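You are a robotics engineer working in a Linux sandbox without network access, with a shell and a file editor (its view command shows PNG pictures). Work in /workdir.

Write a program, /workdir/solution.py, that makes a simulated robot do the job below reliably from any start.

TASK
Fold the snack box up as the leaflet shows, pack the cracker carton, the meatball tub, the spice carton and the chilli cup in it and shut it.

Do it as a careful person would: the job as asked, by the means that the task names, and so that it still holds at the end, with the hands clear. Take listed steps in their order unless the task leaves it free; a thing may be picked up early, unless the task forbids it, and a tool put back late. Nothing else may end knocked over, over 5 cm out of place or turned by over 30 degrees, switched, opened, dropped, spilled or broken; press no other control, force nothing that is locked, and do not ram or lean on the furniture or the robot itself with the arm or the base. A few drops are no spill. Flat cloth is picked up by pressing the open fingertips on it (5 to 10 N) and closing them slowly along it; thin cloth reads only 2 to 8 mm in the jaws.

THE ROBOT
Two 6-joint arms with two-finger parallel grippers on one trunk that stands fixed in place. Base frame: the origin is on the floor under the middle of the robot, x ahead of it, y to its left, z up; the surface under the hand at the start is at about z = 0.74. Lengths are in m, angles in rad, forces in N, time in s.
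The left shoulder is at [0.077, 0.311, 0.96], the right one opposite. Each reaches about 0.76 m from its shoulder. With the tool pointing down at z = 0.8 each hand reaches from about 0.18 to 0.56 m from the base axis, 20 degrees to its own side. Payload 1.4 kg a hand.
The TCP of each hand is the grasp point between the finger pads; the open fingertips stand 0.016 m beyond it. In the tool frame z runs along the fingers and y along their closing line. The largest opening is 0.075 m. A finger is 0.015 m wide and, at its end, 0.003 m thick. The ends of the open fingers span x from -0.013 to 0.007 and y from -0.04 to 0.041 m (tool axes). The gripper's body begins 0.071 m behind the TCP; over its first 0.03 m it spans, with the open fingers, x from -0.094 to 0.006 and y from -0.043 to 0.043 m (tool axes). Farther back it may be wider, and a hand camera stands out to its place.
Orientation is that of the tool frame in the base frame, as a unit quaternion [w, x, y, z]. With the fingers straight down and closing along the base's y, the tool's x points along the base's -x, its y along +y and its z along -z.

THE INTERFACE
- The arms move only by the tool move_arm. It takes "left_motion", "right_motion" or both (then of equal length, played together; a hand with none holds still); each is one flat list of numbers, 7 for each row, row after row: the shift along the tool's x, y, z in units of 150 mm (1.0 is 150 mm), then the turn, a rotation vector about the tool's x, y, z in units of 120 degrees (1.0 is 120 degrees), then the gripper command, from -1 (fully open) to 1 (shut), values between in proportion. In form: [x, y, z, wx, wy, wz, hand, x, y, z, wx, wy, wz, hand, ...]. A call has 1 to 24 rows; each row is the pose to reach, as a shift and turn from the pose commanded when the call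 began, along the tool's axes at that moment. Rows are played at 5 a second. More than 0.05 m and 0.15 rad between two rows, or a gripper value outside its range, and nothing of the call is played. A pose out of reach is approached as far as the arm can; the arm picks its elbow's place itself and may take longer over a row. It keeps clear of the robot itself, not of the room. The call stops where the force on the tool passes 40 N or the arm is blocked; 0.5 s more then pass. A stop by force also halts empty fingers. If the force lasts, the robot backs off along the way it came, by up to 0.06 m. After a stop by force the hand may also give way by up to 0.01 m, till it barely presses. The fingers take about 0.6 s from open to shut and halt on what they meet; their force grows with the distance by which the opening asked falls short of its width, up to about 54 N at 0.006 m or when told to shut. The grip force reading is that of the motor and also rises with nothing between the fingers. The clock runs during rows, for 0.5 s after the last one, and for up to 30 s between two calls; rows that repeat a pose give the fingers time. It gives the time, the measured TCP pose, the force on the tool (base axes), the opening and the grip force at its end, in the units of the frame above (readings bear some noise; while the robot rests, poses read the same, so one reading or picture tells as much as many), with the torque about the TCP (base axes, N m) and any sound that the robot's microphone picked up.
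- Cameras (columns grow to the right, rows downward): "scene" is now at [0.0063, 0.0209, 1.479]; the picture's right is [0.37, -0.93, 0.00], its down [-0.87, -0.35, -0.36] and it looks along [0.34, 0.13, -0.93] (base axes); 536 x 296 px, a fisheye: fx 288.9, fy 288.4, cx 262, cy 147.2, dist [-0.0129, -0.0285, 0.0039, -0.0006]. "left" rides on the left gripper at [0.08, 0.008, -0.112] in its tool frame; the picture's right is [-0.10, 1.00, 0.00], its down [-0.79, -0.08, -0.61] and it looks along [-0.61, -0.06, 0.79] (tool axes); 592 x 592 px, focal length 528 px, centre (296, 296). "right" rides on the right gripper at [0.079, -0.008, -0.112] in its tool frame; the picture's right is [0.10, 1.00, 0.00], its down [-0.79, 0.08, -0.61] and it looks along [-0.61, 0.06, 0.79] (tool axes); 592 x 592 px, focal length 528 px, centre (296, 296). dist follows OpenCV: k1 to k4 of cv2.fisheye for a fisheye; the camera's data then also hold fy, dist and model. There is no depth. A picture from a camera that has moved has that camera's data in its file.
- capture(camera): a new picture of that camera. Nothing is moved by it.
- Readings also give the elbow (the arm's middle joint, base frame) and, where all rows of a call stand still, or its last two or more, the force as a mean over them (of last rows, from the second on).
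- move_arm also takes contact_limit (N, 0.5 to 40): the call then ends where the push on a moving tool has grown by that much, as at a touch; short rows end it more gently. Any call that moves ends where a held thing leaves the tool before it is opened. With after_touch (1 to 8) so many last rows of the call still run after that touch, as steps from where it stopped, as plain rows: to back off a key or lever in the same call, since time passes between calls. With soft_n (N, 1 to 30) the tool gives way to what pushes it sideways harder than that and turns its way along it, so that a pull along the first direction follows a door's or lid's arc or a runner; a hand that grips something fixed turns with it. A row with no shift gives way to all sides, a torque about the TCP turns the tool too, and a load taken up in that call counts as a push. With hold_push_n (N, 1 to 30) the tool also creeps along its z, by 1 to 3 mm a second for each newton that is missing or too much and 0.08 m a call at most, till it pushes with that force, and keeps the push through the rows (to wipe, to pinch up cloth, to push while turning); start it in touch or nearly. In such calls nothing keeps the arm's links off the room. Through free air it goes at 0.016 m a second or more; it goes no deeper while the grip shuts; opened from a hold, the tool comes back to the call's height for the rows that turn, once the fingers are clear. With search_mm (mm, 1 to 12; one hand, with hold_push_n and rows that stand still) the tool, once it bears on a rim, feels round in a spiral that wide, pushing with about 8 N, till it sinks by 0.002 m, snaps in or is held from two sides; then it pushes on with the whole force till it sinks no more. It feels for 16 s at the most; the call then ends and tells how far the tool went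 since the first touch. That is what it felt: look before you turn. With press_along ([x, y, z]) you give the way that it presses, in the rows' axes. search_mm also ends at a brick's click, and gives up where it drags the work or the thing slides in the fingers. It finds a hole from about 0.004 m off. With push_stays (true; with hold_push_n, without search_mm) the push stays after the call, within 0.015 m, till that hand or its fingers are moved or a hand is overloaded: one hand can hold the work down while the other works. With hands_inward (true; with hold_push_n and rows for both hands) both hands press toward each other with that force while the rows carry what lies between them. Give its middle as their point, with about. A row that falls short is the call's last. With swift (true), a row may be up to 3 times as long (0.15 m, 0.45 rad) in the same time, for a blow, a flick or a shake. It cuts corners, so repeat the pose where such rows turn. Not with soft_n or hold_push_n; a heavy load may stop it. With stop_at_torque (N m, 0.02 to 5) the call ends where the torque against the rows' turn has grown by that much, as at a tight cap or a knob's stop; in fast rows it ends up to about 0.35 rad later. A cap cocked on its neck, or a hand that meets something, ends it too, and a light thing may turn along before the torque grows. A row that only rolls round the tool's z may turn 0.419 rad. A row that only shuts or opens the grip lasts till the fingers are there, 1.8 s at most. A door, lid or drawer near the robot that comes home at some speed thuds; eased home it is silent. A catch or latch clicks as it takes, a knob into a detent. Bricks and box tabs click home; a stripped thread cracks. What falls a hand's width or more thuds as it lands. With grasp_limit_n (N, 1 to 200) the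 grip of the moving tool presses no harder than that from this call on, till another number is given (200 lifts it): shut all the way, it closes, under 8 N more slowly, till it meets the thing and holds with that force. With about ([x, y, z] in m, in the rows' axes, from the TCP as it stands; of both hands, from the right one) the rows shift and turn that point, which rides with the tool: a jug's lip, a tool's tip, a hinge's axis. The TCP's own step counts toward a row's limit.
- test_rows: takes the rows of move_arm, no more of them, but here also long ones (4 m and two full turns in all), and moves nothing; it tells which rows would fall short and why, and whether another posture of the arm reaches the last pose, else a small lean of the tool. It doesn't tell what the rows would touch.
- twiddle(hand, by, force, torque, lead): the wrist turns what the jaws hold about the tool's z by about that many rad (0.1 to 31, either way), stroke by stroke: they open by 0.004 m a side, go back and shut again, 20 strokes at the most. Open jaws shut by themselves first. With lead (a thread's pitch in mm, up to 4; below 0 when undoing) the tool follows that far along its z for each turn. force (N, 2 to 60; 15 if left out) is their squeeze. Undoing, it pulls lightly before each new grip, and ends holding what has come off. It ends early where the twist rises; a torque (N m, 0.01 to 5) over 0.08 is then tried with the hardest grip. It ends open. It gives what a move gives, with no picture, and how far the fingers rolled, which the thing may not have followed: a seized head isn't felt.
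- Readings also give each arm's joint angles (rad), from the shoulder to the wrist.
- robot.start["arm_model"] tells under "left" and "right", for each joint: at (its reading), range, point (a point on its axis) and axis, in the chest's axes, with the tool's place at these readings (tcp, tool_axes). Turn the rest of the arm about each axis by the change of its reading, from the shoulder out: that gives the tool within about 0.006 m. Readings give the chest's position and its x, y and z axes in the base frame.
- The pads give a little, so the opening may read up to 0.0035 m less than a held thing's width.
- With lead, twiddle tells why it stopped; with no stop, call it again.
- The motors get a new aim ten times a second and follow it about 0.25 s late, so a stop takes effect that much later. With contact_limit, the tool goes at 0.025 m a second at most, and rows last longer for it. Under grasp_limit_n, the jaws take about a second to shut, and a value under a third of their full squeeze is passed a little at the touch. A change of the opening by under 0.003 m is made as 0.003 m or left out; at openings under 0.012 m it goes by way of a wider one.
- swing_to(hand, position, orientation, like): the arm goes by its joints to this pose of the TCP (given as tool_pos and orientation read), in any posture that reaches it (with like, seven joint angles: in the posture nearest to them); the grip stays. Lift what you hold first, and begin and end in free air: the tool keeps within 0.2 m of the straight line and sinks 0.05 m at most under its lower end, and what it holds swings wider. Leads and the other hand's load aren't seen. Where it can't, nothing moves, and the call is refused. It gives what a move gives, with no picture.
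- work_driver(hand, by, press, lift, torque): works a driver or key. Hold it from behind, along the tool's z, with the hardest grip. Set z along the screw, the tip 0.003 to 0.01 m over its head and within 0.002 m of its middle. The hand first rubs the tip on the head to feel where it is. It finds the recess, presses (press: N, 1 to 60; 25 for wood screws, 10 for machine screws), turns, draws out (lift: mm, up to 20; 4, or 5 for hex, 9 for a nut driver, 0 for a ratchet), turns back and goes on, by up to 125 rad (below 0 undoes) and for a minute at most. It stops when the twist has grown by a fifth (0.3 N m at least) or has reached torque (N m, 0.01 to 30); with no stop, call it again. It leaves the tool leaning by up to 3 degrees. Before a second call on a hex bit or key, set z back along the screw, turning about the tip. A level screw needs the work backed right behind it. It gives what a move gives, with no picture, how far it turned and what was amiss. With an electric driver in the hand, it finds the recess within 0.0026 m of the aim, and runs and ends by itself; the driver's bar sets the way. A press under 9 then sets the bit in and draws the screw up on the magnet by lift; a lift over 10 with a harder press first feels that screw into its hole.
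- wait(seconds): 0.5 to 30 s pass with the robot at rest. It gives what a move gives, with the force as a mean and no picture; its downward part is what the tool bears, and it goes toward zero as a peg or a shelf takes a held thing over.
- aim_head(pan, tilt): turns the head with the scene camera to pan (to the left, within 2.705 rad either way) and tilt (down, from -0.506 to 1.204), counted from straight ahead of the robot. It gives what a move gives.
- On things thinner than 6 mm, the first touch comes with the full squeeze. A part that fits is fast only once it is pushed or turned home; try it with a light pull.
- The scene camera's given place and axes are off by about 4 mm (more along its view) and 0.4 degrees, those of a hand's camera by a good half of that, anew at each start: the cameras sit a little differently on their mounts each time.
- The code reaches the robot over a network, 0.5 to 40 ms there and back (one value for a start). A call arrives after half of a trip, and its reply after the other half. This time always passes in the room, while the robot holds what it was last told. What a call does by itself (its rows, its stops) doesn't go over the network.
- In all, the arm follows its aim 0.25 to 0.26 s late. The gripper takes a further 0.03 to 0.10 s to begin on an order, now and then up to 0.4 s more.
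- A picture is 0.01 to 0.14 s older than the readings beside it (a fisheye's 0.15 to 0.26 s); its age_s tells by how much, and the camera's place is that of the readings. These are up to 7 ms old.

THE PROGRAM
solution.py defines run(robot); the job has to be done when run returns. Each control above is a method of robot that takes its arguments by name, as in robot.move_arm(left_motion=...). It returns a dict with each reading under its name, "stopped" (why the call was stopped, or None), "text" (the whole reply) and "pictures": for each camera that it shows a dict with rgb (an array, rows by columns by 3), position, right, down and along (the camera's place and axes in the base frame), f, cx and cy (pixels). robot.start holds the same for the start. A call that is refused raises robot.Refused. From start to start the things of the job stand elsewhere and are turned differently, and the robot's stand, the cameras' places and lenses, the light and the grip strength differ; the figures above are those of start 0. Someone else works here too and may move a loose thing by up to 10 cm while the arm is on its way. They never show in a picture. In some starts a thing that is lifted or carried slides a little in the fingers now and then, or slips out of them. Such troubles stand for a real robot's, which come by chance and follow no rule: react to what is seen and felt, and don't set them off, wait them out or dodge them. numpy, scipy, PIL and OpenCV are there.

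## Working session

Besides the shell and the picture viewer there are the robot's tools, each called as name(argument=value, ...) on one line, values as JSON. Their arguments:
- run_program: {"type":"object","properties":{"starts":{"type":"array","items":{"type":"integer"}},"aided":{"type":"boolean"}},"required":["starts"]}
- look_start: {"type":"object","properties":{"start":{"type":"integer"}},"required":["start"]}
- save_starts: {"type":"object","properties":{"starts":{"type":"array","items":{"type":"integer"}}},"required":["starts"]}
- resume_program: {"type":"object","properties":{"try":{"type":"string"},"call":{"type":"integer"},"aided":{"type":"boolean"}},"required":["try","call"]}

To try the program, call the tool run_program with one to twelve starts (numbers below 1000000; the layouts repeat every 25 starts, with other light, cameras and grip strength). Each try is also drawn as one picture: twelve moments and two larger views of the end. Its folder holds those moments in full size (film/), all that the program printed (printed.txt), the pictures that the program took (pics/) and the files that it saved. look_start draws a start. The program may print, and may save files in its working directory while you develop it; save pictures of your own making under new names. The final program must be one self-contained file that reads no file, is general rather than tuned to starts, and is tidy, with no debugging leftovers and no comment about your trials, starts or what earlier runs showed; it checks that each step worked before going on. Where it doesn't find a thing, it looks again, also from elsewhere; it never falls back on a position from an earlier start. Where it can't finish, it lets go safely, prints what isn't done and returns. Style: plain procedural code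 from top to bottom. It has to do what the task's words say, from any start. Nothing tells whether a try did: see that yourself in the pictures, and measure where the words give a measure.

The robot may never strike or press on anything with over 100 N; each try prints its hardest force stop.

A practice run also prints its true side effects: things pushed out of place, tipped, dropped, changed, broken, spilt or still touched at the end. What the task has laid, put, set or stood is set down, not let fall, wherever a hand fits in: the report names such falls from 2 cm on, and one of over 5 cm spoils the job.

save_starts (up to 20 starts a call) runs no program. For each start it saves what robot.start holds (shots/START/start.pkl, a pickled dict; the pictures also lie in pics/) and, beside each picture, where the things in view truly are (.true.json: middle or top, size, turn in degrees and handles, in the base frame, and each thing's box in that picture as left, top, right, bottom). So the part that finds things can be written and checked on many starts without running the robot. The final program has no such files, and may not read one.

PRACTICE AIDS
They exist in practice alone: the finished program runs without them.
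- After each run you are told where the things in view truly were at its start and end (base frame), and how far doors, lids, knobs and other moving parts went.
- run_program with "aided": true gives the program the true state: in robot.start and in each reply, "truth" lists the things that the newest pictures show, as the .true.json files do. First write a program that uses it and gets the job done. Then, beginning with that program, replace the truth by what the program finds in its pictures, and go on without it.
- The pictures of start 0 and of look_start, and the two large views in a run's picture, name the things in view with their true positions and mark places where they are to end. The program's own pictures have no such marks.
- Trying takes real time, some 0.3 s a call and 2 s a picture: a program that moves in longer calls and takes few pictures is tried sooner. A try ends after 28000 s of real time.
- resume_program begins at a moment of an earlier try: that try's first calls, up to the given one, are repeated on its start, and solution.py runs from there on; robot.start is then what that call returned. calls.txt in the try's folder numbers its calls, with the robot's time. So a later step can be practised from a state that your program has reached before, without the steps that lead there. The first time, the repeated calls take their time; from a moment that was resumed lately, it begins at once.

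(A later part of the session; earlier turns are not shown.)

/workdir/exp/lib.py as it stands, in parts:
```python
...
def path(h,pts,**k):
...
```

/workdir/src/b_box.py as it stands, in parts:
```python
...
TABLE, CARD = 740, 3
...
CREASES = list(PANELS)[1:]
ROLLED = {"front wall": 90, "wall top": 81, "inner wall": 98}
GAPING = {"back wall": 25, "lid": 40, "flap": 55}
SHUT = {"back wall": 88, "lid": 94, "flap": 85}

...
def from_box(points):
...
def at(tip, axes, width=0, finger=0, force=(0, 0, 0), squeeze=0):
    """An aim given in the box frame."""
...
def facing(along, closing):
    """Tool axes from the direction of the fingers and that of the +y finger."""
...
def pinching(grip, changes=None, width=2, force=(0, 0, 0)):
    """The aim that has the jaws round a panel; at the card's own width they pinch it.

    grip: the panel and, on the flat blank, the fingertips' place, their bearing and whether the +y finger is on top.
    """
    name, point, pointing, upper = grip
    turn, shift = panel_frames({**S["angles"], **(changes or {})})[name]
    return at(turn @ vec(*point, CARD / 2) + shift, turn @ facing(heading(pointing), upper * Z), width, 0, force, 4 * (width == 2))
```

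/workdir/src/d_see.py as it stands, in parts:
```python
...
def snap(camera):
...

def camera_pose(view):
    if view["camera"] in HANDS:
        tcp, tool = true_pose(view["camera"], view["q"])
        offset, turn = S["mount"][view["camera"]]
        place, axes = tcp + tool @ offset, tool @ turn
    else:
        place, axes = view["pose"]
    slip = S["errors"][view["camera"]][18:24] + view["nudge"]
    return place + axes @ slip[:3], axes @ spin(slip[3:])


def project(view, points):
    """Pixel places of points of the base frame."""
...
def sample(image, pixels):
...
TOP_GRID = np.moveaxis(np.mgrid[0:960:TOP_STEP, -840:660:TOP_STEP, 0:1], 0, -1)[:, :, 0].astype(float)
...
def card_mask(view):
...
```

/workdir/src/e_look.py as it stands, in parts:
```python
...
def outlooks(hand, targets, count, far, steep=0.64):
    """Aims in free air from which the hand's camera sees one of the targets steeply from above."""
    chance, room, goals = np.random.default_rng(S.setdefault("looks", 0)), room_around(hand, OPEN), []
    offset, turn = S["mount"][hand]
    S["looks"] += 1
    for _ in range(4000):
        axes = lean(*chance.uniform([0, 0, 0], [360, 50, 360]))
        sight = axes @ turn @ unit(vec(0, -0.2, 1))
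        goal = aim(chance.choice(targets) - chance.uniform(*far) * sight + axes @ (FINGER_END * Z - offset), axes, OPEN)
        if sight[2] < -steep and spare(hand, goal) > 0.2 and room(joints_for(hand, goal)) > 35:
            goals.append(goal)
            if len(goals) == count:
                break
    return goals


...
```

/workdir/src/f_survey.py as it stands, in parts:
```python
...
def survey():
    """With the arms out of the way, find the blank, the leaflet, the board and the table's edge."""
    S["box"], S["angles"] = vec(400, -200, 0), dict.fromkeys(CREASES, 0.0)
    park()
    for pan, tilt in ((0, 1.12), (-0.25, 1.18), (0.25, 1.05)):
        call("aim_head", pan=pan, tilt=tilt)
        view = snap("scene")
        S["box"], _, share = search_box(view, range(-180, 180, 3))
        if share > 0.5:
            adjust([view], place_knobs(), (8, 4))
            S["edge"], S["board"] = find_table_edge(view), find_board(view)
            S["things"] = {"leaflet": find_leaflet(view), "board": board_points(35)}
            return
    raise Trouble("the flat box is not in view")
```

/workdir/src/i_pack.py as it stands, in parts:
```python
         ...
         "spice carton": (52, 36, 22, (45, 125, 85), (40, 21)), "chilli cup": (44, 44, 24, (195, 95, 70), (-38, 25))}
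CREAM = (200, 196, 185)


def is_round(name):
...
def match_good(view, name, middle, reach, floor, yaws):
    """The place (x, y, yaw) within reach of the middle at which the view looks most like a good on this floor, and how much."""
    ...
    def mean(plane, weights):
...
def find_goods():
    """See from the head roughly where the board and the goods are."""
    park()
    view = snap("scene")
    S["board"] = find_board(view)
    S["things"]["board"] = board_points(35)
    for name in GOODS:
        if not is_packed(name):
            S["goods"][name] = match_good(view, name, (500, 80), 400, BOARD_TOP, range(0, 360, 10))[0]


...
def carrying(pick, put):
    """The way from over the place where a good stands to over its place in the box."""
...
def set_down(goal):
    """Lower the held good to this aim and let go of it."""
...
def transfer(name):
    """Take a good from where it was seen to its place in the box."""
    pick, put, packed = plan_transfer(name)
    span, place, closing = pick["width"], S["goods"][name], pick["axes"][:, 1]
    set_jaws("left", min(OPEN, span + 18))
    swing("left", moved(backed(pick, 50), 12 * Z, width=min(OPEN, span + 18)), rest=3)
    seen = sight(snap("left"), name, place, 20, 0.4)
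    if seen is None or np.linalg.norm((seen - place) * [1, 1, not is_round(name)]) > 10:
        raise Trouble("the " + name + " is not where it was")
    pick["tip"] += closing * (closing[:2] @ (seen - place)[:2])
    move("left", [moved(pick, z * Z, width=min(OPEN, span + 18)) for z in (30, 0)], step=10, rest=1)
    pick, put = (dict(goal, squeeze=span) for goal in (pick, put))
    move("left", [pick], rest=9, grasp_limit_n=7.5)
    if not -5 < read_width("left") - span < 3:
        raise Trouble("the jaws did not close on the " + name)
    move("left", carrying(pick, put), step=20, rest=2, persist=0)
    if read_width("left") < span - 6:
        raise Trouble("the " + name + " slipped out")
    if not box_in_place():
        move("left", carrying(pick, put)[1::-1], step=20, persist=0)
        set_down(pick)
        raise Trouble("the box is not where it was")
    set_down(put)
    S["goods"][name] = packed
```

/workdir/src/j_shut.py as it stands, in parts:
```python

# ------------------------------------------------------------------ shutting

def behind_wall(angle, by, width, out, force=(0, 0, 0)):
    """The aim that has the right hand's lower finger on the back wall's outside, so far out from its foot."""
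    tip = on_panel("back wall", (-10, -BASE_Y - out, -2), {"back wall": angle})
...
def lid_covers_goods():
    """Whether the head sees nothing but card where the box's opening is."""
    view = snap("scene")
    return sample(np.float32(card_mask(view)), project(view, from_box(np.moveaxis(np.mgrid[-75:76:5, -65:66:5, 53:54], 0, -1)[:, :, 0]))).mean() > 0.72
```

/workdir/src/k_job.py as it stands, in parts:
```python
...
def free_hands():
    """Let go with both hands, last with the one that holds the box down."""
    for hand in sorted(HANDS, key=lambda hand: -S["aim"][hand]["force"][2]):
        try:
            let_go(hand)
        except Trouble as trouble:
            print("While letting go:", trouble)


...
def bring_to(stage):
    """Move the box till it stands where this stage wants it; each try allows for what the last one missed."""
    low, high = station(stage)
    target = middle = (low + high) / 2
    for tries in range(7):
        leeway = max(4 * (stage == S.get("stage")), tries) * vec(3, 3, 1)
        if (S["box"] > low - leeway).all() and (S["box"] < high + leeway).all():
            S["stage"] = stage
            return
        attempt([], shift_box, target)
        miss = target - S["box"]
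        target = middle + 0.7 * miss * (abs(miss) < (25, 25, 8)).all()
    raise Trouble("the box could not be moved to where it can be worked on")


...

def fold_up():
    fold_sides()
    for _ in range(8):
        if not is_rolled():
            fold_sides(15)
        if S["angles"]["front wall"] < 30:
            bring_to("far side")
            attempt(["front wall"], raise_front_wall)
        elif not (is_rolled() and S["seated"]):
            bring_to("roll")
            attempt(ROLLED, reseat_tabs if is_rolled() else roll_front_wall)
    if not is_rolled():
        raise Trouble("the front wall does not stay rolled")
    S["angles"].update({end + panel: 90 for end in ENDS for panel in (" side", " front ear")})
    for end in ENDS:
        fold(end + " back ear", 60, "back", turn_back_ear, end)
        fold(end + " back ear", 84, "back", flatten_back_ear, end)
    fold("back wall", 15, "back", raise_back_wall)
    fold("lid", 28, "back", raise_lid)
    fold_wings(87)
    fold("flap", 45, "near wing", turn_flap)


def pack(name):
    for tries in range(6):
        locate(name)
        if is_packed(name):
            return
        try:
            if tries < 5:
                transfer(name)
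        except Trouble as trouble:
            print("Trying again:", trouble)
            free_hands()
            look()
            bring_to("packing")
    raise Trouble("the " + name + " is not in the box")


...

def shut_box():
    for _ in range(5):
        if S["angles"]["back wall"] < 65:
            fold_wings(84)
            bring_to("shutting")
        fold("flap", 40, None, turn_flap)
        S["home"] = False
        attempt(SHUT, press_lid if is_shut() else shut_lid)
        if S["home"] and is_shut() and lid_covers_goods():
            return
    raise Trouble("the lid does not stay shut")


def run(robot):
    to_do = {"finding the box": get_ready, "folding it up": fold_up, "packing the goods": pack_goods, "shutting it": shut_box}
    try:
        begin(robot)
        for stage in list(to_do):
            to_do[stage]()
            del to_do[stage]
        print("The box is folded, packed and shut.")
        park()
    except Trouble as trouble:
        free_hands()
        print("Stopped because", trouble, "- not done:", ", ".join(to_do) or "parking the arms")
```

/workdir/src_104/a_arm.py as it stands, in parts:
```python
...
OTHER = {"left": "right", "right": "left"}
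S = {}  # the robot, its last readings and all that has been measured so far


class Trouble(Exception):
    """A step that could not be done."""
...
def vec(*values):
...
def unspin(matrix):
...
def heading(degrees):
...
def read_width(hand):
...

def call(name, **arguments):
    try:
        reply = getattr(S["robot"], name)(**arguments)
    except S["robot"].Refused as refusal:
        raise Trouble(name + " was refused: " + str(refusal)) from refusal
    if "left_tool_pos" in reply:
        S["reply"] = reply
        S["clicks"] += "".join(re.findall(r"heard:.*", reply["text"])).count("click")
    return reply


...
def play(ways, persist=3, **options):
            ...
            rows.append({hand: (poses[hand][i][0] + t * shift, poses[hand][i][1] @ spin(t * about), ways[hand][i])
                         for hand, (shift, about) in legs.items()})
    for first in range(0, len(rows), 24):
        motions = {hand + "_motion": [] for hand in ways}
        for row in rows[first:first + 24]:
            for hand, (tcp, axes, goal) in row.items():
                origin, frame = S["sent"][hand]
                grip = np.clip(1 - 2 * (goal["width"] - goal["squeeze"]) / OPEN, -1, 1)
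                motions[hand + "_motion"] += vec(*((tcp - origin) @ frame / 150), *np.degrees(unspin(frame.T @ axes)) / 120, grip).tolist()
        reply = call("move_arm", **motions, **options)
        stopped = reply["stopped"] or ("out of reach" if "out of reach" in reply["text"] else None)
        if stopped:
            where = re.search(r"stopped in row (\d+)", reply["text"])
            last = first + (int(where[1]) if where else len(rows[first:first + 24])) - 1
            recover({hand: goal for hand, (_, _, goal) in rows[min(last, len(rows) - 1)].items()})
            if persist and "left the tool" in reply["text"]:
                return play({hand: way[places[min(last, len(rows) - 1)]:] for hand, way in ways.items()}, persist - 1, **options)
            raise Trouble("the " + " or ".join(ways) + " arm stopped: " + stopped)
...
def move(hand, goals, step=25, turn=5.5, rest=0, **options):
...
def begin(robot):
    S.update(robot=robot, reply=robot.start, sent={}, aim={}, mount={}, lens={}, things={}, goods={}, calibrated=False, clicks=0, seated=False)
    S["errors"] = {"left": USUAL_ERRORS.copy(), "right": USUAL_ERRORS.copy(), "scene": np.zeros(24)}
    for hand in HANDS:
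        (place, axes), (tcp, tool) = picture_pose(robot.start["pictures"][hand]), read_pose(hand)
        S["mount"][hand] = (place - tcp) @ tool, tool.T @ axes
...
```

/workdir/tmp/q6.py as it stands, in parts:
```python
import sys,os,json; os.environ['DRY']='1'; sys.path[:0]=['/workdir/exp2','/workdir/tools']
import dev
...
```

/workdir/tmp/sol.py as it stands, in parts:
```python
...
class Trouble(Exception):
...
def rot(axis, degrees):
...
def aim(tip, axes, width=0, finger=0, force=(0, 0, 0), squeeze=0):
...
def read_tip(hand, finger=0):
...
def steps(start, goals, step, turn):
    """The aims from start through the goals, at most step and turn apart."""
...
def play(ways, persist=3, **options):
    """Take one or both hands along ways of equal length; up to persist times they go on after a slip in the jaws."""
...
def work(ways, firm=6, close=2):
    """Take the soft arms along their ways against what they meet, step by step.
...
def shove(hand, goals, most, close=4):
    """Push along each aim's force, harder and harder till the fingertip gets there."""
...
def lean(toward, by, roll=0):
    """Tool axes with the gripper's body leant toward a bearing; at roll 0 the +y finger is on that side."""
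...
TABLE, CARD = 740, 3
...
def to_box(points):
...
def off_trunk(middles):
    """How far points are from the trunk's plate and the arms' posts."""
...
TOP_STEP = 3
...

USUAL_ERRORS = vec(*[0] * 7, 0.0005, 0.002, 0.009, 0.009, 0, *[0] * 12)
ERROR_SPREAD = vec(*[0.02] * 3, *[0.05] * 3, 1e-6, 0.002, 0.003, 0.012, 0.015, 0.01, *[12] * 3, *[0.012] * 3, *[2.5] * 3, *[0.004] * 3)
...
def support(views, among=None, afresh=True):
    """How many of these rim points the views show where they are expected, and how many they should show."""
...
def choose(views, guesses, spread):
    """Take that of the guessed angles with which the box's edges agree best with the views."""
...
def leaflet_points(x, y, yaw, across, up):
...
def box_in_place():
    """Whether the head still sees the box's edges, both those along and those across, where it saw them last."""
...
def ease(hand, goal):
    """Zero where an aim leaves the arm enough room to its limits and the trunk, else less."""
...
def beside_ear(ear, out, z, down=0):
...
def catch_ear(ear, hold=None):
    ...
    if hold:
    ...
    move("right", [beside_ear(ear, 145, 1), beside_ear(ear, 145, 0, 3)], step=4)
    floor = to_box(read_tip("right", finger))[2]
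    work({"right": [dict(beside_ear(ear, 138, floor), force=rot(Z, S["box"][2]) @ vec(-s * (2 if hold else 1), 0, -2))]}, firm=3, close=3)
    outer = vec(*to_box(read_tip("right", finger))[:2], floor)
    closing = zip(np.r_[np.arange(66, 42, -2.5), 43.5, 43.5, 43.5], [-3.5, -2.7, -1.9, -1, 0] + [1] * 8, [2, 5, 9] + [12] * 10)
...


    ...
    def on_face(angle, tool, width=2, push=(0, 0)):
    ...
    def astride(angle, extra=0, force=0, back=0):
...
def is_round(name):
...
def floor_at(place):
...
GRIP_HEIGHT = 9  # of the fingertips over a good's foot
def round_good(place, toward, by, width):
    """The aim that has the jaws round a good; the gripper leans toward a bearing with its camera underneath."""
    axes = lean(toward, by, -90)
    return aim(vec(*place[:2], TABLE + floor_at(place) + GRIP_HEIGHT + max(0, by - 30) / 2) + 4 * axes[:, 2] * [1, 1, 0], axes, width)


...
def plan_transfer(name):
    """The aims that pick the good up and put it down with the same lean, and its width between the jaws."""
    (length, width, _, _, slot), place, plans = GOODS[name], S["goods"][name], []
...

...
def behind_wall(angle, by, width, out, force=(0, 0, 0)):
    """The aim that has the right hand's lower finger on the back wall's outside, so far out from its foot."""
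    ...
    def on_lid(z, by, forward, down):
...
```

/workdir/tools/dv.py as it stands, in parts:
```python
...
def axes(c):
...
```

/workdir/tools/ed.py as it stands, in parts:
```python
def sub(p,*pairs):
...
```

```bash
cd /workdir && cat > tmp/e1.py <<'E'
import sys; sys.path.insert(0,'/workdir/tools')
from ed import *
sub('a_arm.py',
('''S = {}  # the robot, its last readings and all that has been measured so far
''','''
# All that is known so far, filled in as the job goes on:
#   robot, reply, clicks        the robot, its last readings and how many clicks it has heard
#   aim, sent, sense, lag       for each arm: where it is to be, its command, which way each joint last went and its drag
#   errors, mount, lens         for each camera: how far it and its arm are off, its seat on the hand and its lens
#   box, angles, seen           the box's place (x, y, yaw), its creases' angles and the edges that the head saw of it
#   edge, board, things, goods  the table's edge, the board's outline, points to keep clear of and the goods' places
#   calibrated, looks, stage, seated, home   how far the work has got
S = {}
'''),
('''def call(name, **arguments):
''','''def call(name, **arguments):
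    """Use one of the robot's controls and keep its readings."""
'''),
('''                motions[hand + "_motion"] += vec(*((tcp - origin) @ frame / 150), *np.degrees(unspin(frame.T @ axes)) / 120, grip).tolist()
''','''                shift, turn = (tcp - origin) @ frame / 150, np.degrees(unspin(frame.T @ axes)) / 120
                motions[hand + "_motion"] += vec(*shift, *turn, grip).tolist()
'''),
('''    S.update(robot=robot, reply=robot.start, sent={}, aim={}, mount={}, lens={}, things={}, goods={}, calibrated=False, clicks=0, seated=False)
''','''    """Note how the cameras sit on the hands and take the arms over as they stand."""
    S.update(robot=robot, reply=robot.start, clicks=0, sent={}, aim={}, mount={}, lens={}, things={}, goods={})
    S.update(calibrated=False, looks=0, stage=None, seated=False, home=False)
'''))
sub('b_box.py',('GAPING = {"back wall": 25, "lid": 40, "flap": 55}\n',''),
('''    return at(turn @ vec(*point, CARD / 2) + shift, turn @ facing(heading(pointing), upper * Z), width, 0, force, 4 * (width == 2))''',
'''    tip, axes = turn @ vec(*point, CARD / 2) + shift, turn @ facing(heading(pointing), upper * Z)
    return at(tip, axes, width, 0, force, 4 * (width == 2))'''))
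sub('d_see.py',('''def camera_pose(view):
''','''def camera_pose(view):
    """Where the view's camera truly was, as far as its errors are known."""
'''))
sub('e_look.py',('S.setdefault("looks", 0)','S["looks"]'))
sub('f_survey.py',('share > 0.5','share > 0.4'),
('''    S["box"], S["angles"] = vec(400, -200, 0), dict.fromkeys(CREASES, 0.0)
''','''    S["box"], S["angles"] = TOP_GRID.mean((0, 1)), dict.fromkeys(CREASES, 0.0)
'''))
sub('k_job.py',('S.get("stage")','S["stage"]'),
('''def fold_up():
''','''def fold_up():
    """The leaflet's steps, in its order, up to the open box."""
'''),
('''def pack(name):
''','''def pack(name):
    """Bring a good into the box, unless it is seen there already."""
'''),
('''def shut_box():
''','''def shut_box():
    """Shut the lid and see that it is down and stays so."""
'''),
('''    to_do = {''','''    """Do the job stage by stage; where that can't be done, let go and tell what is left."""
    to_do = {'''),
('''    except Trouble as trouble:
        free_hands()
        print("Stopped because", trouble, "- not done:",''','''    except Exception as trouble:
        free_hands()
        print("Stopped because", trouble, "- not done:",'''))
sub('i_pack.py',
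('''    move("left", carrying(pick, put), step=20, rest=2, persist=0)
    if read_width("left") < span - 6:
        raise Trouble("the " + name + " slipped out")
    if not box_in_place():
        move("left", carrying(pick, put)[1::-1], step=20, persist=0)
        set_down(pick)
        raise Trouble("the box is not where it was")
''','''    try:
        move("left", carrying(pick, put), step=20, rest=2, persist=0)
        if read_width("left") < span - 6:
            raise Trouble("the " + name + " slipped out")
        if not box_in_place():
            raise Trouble("the box is not where it was")
    except Trouble:
        if read_width("left") > span - 6:
            move("left", carrying(pick, put)[1::-1], step=20, persist=0)
            set_down(pick)
        raise
'''),
('match_good(view, name, (500, 80), 400,','match_good(view, name, *WORKTOP,'),
('CREAM = (200, 196, 185)\n','CREAM = (200, 196, 185)\nWORKTOP = (500, 80), 400  # the middle of all that the left hand can reach of the table, and how far round it to search\n'))
sub('j_shut.py',
('''    """Whether the head sees nothing but card where the box's opening is."""
    view = snap("scene")
    return sample(np.float32(card_mask(view)), project(view, from_box(np.moveaxis(np.mgrid[-75:76:5, -65:66:5, 53:54], 0, -1)[:, :, 0]))).mean() > 0.72
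''','''    """Whether the head sees card, but for the lid's print, all over the box's opening."""
    view, opening = snap("scene"), np.moveaxis(np.mgrid[-75:76:5, -65:66:5, 53:54], 0, -1)[:, :, 0]
    return sample(np.float32(card_mask(view)), project(view, from_box(opening))).mean() > 0.72
'''),
('''# ------------------------------------------------------------------ shutting

''','''# ------------------------------------------------------------------ shutting


'''))
E
python3 tmp/e1.py; awk 'length>130 {print FILENAME":"FNR": "$0}' src/*.py
```

```text
src/c_route.py:60:         return min(own.min(), (np.min([things.query(middles)[0], middles[:, 2] - TABLE, off_trunk(middles), arms], axis=0) - radii).min())
src/d_see.py:260:     low, high = (np.clip(np.int32((was[:2] - TOP_GRID[0, 0, :2] + s * within) / TOP_STEP), 0, TOP_GRID.shape[:2]) for s in (-1, 1))
src/e_look.py:6: ERROR_SPREAD = vec(*[0.02] * 3, *[0.05] * 3, 1e-6, 0.002, 0.003, 0.012, 0.015, 0.01, *[12] * 3, *[0.012] * 3, *[2.5] * 3, *[0.004] * 3)
src/e_look.py:40:         news.append((shared @ shared.T - shared @ own.T @ np.linalg.solve(own @ own.T + np.eye(6), own @ shared.T), view["q"], goal))
src/e_look.py:171:         choose(views, [{name: angle, "lid": S["angles"]["lid"] + now - angle + by} for angle in angles for by in range(-21, 22, 3)], spread)
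src/f_survey.py:38:         inner, outer = (sample(image, project(view, places + leaflet_points(0, 0, yaw, across + s * inward[0], up + s * inward[1])))
src/g_hold.py:14:     return all(found > 0.55 * expected - 4 for found, expected in (support([view], shown & way, False) for way in (along_x, ~along_x)))
src/g_hold.py:44:     return max([lean(toward, angle, roll) for angle in (*range(by, 50, 3), *range(by, -21, -3))], key=lambda axes: ease("left", at(spot, axes)))
src/g_hold.py:111:     work({"right": [dict(beside_ear(ear, 138, floor), force=rot(Z, S["box"][2]) @ vec(-s * (2 if hold else 1), 0, -2))]}, firm=3, close=3)
src/h_fold.py:46:     pressing = steps(S["aim"]["right"], [on_face(130, 130, 2, (7, 30)), on_face(132, 132, 27, (10, 30)), on_face(135, 105, 30, (11, 27)),
src/h_fold.py:96:     play({"right": [astride(angle, force=1.8) for angle in np.arange(now, 174, 6)] + [dict(astride(174, force=1), squeeze=8)] * 3})
src/h_fold.py:216:         return dict(held, tip=pivot + rot(axis, angle) @ (held["tip"] - pivot), axes=rot(axis, angle) @ held["axes"], force=-down * Z)
src/i_pack.py:131:     return aim(vec(*place[:2], TABLE + floor_at(place) + GRIP_HEIGHT + max(0, by - 30) / 2) + 4 * axes[:, 2] * [1, 1, 0], axes, width)
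src/i_pack.py:156:                     for toward in range(90, 136 if is_round(name) else 103, 3) for goal in [round_good(target, S["box"][2] + toward, by, span)]]
src/i_pack.py:159:             plans.append((first + second + way - by / 2e3 - 0.02 * (span > 60), pick, put, vec(*target[:2], S["box"][2] + toward - turn)))
src/j_shut.py:18:     shove("right", [behind_wall(angle, 57 + min(9, (angle - now) / 4), 8, 43, (0, 0.5, np.interp(angle, (55, 80), (-0.125, 0.07))))
src/j_shut.py:21:     for by, width, out, up in ((66, 22, 43, 1.2), (64, 38, 41, 0), (55, 46, 39, -2), (48, 54, 38, -3), (42, 60, 38, -3), (36, 62, 38, -3)):
src/j_shut.py:55:         play({"left": [at((-12, 76 + share * (inside - 76), z), steep, force=-share * push * Y)], "right": [on_lid(53, 26, share * push, 9)]})
```

```bash
cd /workdir && cat > tmp/e1.py <<'E'
import sys; sys.path.insert(0,'/workdir/tools')
from ed import *
sub('c_route.py',('''        return min(own.min(), (np.min([things.query(middles)[0], middles[:, 2] - TABLE, off_trunk(middles), arms], axis=0) - radii).min())
''','''        nearest = np.min([things.query(middles)[0], middles[:, 2] - TABLE, off_trunk(middles), arms], axis=0)
        return min(own.min(), (nearest - radii).min())
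'''))
sub('d_see.py',('''    low, high = (np.clip(np.int32((was[:2] - TOP_GRID[0, 0, :2] + s * within) / TOP_STEP), 0, TOP_GRID.shape[:2]) for s in (-1, 1))
''','''    low, high = (np.clip(np.int32((was[:2] - TOP_GRID[0, 0, :2] + by) / TOP_STEP), 0, TOP_GRID.shape[:2])
                 for by in (-within, within))
'''))
sub('e_look.py',('''USUAL_ERRORS = vec(''','''# An arm's errors: 6 joint offsets, 6 joints' flex, its base's shift and turn, its camera's shift and turn.
USUAL_ERRORS = vec('''),
('0.015, 0.01, *[12] * 3,','0.015, 0.01,\n                   *[12] * 3,'),
('''        news.append((shared @ shared.T - shared @ own.T @ np.linalg.solve(own @ own.T + np.eye(6), own @ shared.T), view["q"], goal))
''','''        told = shared @ shared.T - shared @ own.T @ np.linalg.solve(own @ own.T + np.eye(6), own @ shared.T)
        news.append((told, view["q"], goal))
'''),
('''        choose(views, [{name: angle, "lid": S["angles"]["lid"] + now - angle + by} for angle in angles for by in range(-21, 22, 3)], spread)
''','''        slopes = S["angles"]["lid"] + now + np.arange(-21, 22, 3)
        choose(views, [{name: angle, "lid": slope - angle} for angle in angles for slope in slopes], spread)
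'''))
sub('f_survey.py',('''        inner, outer = (sample(image, project(view, places + leaflet_points(0, 0, yaw, across + s * inward[0], up + s * inward[1])))
                        for s in (1, -1))
''','''        rims = (leaflet_points(0, 0, yaw, across + s * inward[0], up + s * inward[1]) for s in (1, -1))
        inner, outer = (sample(image, project(view, places + rim)) for rim in rims)
'''))
sub('g_hold.py',('''    return all(found > 0.55 * expected - 4 for found, expected in (support([view], shown & way, False) for way in (along_x, ~along_x)))
''','''    counts = (support([view], shown & way, False) for way in (along_x, ~along_x))
    return all(found > 0.55 * expected - 4 for found, expected in counts)
'''),
('''    return max([lean(toward, angle, roll) for angle in (*range(by, 50, 3), *range(by, -21, -3))], key=lambda axes: ease("left", at(spot, axes)))
''','''    leans = [lean(toward, angle, roll) for angle in (*range(by, 50, 3), *range(by, -21, -3))]
    return max(leans, key=lambda axes: ease("left", at(spot, axes)))
'''),
('''    floor = to_box(read_tip("right", finger))[2]
    work({"right": [dict(beside_ear(ear, 138, floor), force=rot(Z, S["box"][2]) @ vec(-s * (2 if hold else 1), 0, -2))]}, firm=3, close=3)
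''','''    floor, feeling = to_box(read_tip("right", finger))[2], rot(Z, S["box"][2]) @ vec(-s * (2 if hold else 1), 0, -2)
    work({"right": [dict(beside_ear(ear, 138, floor), force=feeling)]}, firm=3, close=3)
'''))
sub('h_fold.py',('''    pressing = steps(S["aim"]["right"], [on_face(130, 130, 2, (7, 30)), on_face(132, 132, 27, (10, 30)), on_face(135, 105, 30, (11, 27)),
                                         on_face(140, 80, 30, (14, 20)), on_face(152, 76, 30, (22, 15))], 10, 5.5)
''','''    pressing = steps(S["aim"]["right"], [on_face(130, 130, 2, (7, 30)), on_face(132, 132, 27, (10, 30)),
                                         on_face(135, 105, 30, (11, 27)), on_face(140, 80, 30, (14, 20)),
                                         on_face(152, 76, 30, (22, 15))], 10, 5.5)
'''),
('''    play({"right": [astride(angle, force=1.8) for angle in np.arange(now, 174, 6)] + [dict(astride(174, force=1), squeeze=8)] * 3})
''','''    shutting = [astride(angle, force=1.8) for angle in np.arange(now, 174, 6)]
    play({"right": shutting + [dict(astride(174, force=1), squeeze=8)] * 3})
'''),
('''        return dict(held, tip=pivot + rot(axis, angle) @ (held["tip"] - pivot), axes=rot(axis, angle) @ held["axes"], force=-down * Z)
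''','''        turn = rot(axis, angle)
        return dict(held, tip=pivot + turn @ (held["tip"] - pivot), axes=turn @ held["axes"], force=-down * Z)
'''))
sub('i_pack.py',('''    axes = lean(toward, by, -90)
    return aim(vec(*place[:2], TABLE + floor_at(place) + GRIP_HEIGHT + max(0, by - 30) / 2) + 4 * axes[:, 2] * [1, 1, 0], axes, width)
''','''    axes, height = lean(toward, by, -90), floor_at(place) + GRIP_HEIGHT + max(0, by - 30) / 2
    return aim(vec(*place[:2], TABLE + height) + 4 * axes[:, 2] * [1, 1, 0], axes, width)
'''),
('''                    for toward in range(90, 136 if is_round(name) else 103, 3) for goal in [round_good(target, S["box"][2] + toward, by, span)]]
''','''                    for toward in range(90, 136 if is_round(name) else 103, 3)
                    for goal in [round_good(target, S["box"][2] + toward, by, span)]]
'''),
('''            plans.append((first + second + way - by / 2e3 - 0.02 * (span > 60), pick, put, vec(*target[:2], S["box"][2] + toward - turn)))
''','''            packed = vec(*target[:2], S["box"][2] + toward - turn)
            plans.append((first + second + way - by / 2e3 - 0.02 * (span > 60), pick, put, packed))
'''),
('"""The aims that pick the good up and put it down with the same lean, and its width between the jaws."""','"""The aims that pick the good up and put it down with the same lean, and the place that it then has."""'),
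("# the middle of all that the left hand can reach of the table, and how far round it to search","# the middle of the area in which the head searches for the goods, and how far it reaches"))
sub('j_shut.py',('''    shove("right", [behind_wall(angle, 57 + min(9, (angle - now) / 4), 8, 43, (0, 0.5, np.interp(angle, (55, 80), (-0.125, 0.07))))
                    for angle in np.linspace(now, 90, 9)[1:]], 10, close=2)
''','''    angles = np.linspace(now, 90, 9)[1:]
    shove("right", [behind_wall(angle, 57 + min(9, (angle - now) / 4), 8, 43, (0, 0.5, up))
                    for angle, up in zip(angles, np.interp(angles, (55, 80), (-0.125, 0.07)))], 10, close=2)
'''),
('(55, 46, 39, -2), (48, 54, 38, -3),','(55, 46, 39, -2),\n                               (48, 54, 38, -3),'),
('''        play({"left": [at((-12, 76 + share * (inside - 76), z), steep, force=-share * push * Y)], "right": [on_lid(53, 26, share * push, 9)]})
''','''        play({"left": [at((-12, 76 + share * (inside - 76), z), steep, force=-share * push * Y)],
              "right": [on_lid(53, 26, share * push, 9)]})
'''))
E
python3 tmp/e1.py; awk 'length>130 {print FILENAME":"FNR": "$0}' src/*.py; tools/build.sh tmp/sol.py; grep -n "^def run" -A16 tmp/sol.py;  (python3 tools/dry2.py "[19,1]" > tmp/d1.txt 2>&1 & python3 tools/dry2.py "[5,23]" > tmp/d2.txt 2>&1; wait); cat tmp/d1.txt tmp/d2.txt | cut -c1-160
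```

```text
2135 /workdir/tmp/sol.py
2123:def run(robot):
2124-    """Do the job stage by stage; where that can't be done, let go and tell what is left."""
2125-    to_do = {"finding the box": get_ready, "folding it up": fold_up, "packing the goods": pack_goods, "shutting it": shut_box}
2126-    try:
2127-        begin(robot)
2128-        for stage in list(to_do):
2129-            to_do[stage]()
2130-            del to_do[stage]
2131-        print("The box is folded, packed and shut.")
2132-        park()
2133-    except Exception as trouble:
2134-        free_hands()
2135-        print("Stopped because", trouble, "- not done:", ", ".join(to_do) or "parking the arms")
The box is folded, packed and shut.
The box is folded, packed and shut.
fold_sides:107>turn_front_ear:108>press:32 | left things | 19:2 1:1
fold_sides:107>turn_front_ear:108>press:33 | left things | 19:2 1:1
fold_sides:107>turn_front_ear:109>crease:69>let_go:78 | left things | 19:2 1:1
raise_back_wall:214>take:147>swing:111 | right limit j6 | 19:0 1:0
shift_box:196>slide:134 | card to things | 1:2
raise_back_wall:214>take:150 | right limit j6 | 1:1
The box is folded, packed and shut.
The box is folded, packed and shut.
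shift_box:196>slide:134 | card to things | 5:6
fold_sides:104>lift_side:11 | right limit j4 | 5:1 23:2
fold_sides:104>lift_side:13 | right limit j4 | 5:1 23:1
fold_sides:104>lift_side:14 | right limit j4 | 5:0 23:1
fold_sides:105>raise_side:45 | right limit j4 | 5:1
raise_back_wall:214>take:147>swing:111 | right limit j6 | 5:0 23:0
fold_sides:105>raise_side:36>swing:111 | right limit j4 | 23:1
fold_sides:107>turn_front_ear:108>press:32 | left things | 23:1
fold_sides:107>turn_front_ear:108>press:33 | left things | 23:1
fold_sides:107>turn_front_ear:109>crease:69>let_go:78 | left things | 23:1
```

```bash
cd /workdir
cp tmp/stub.py solution.py; cp tmp/sol.py tmp/sol_111.py; cat solution.py
```

```text
import sys; sys.path.insert(0,'/workdir/exp2')
import dev
def run(robot): dev.go(robot,most=9,cheat=False)
```

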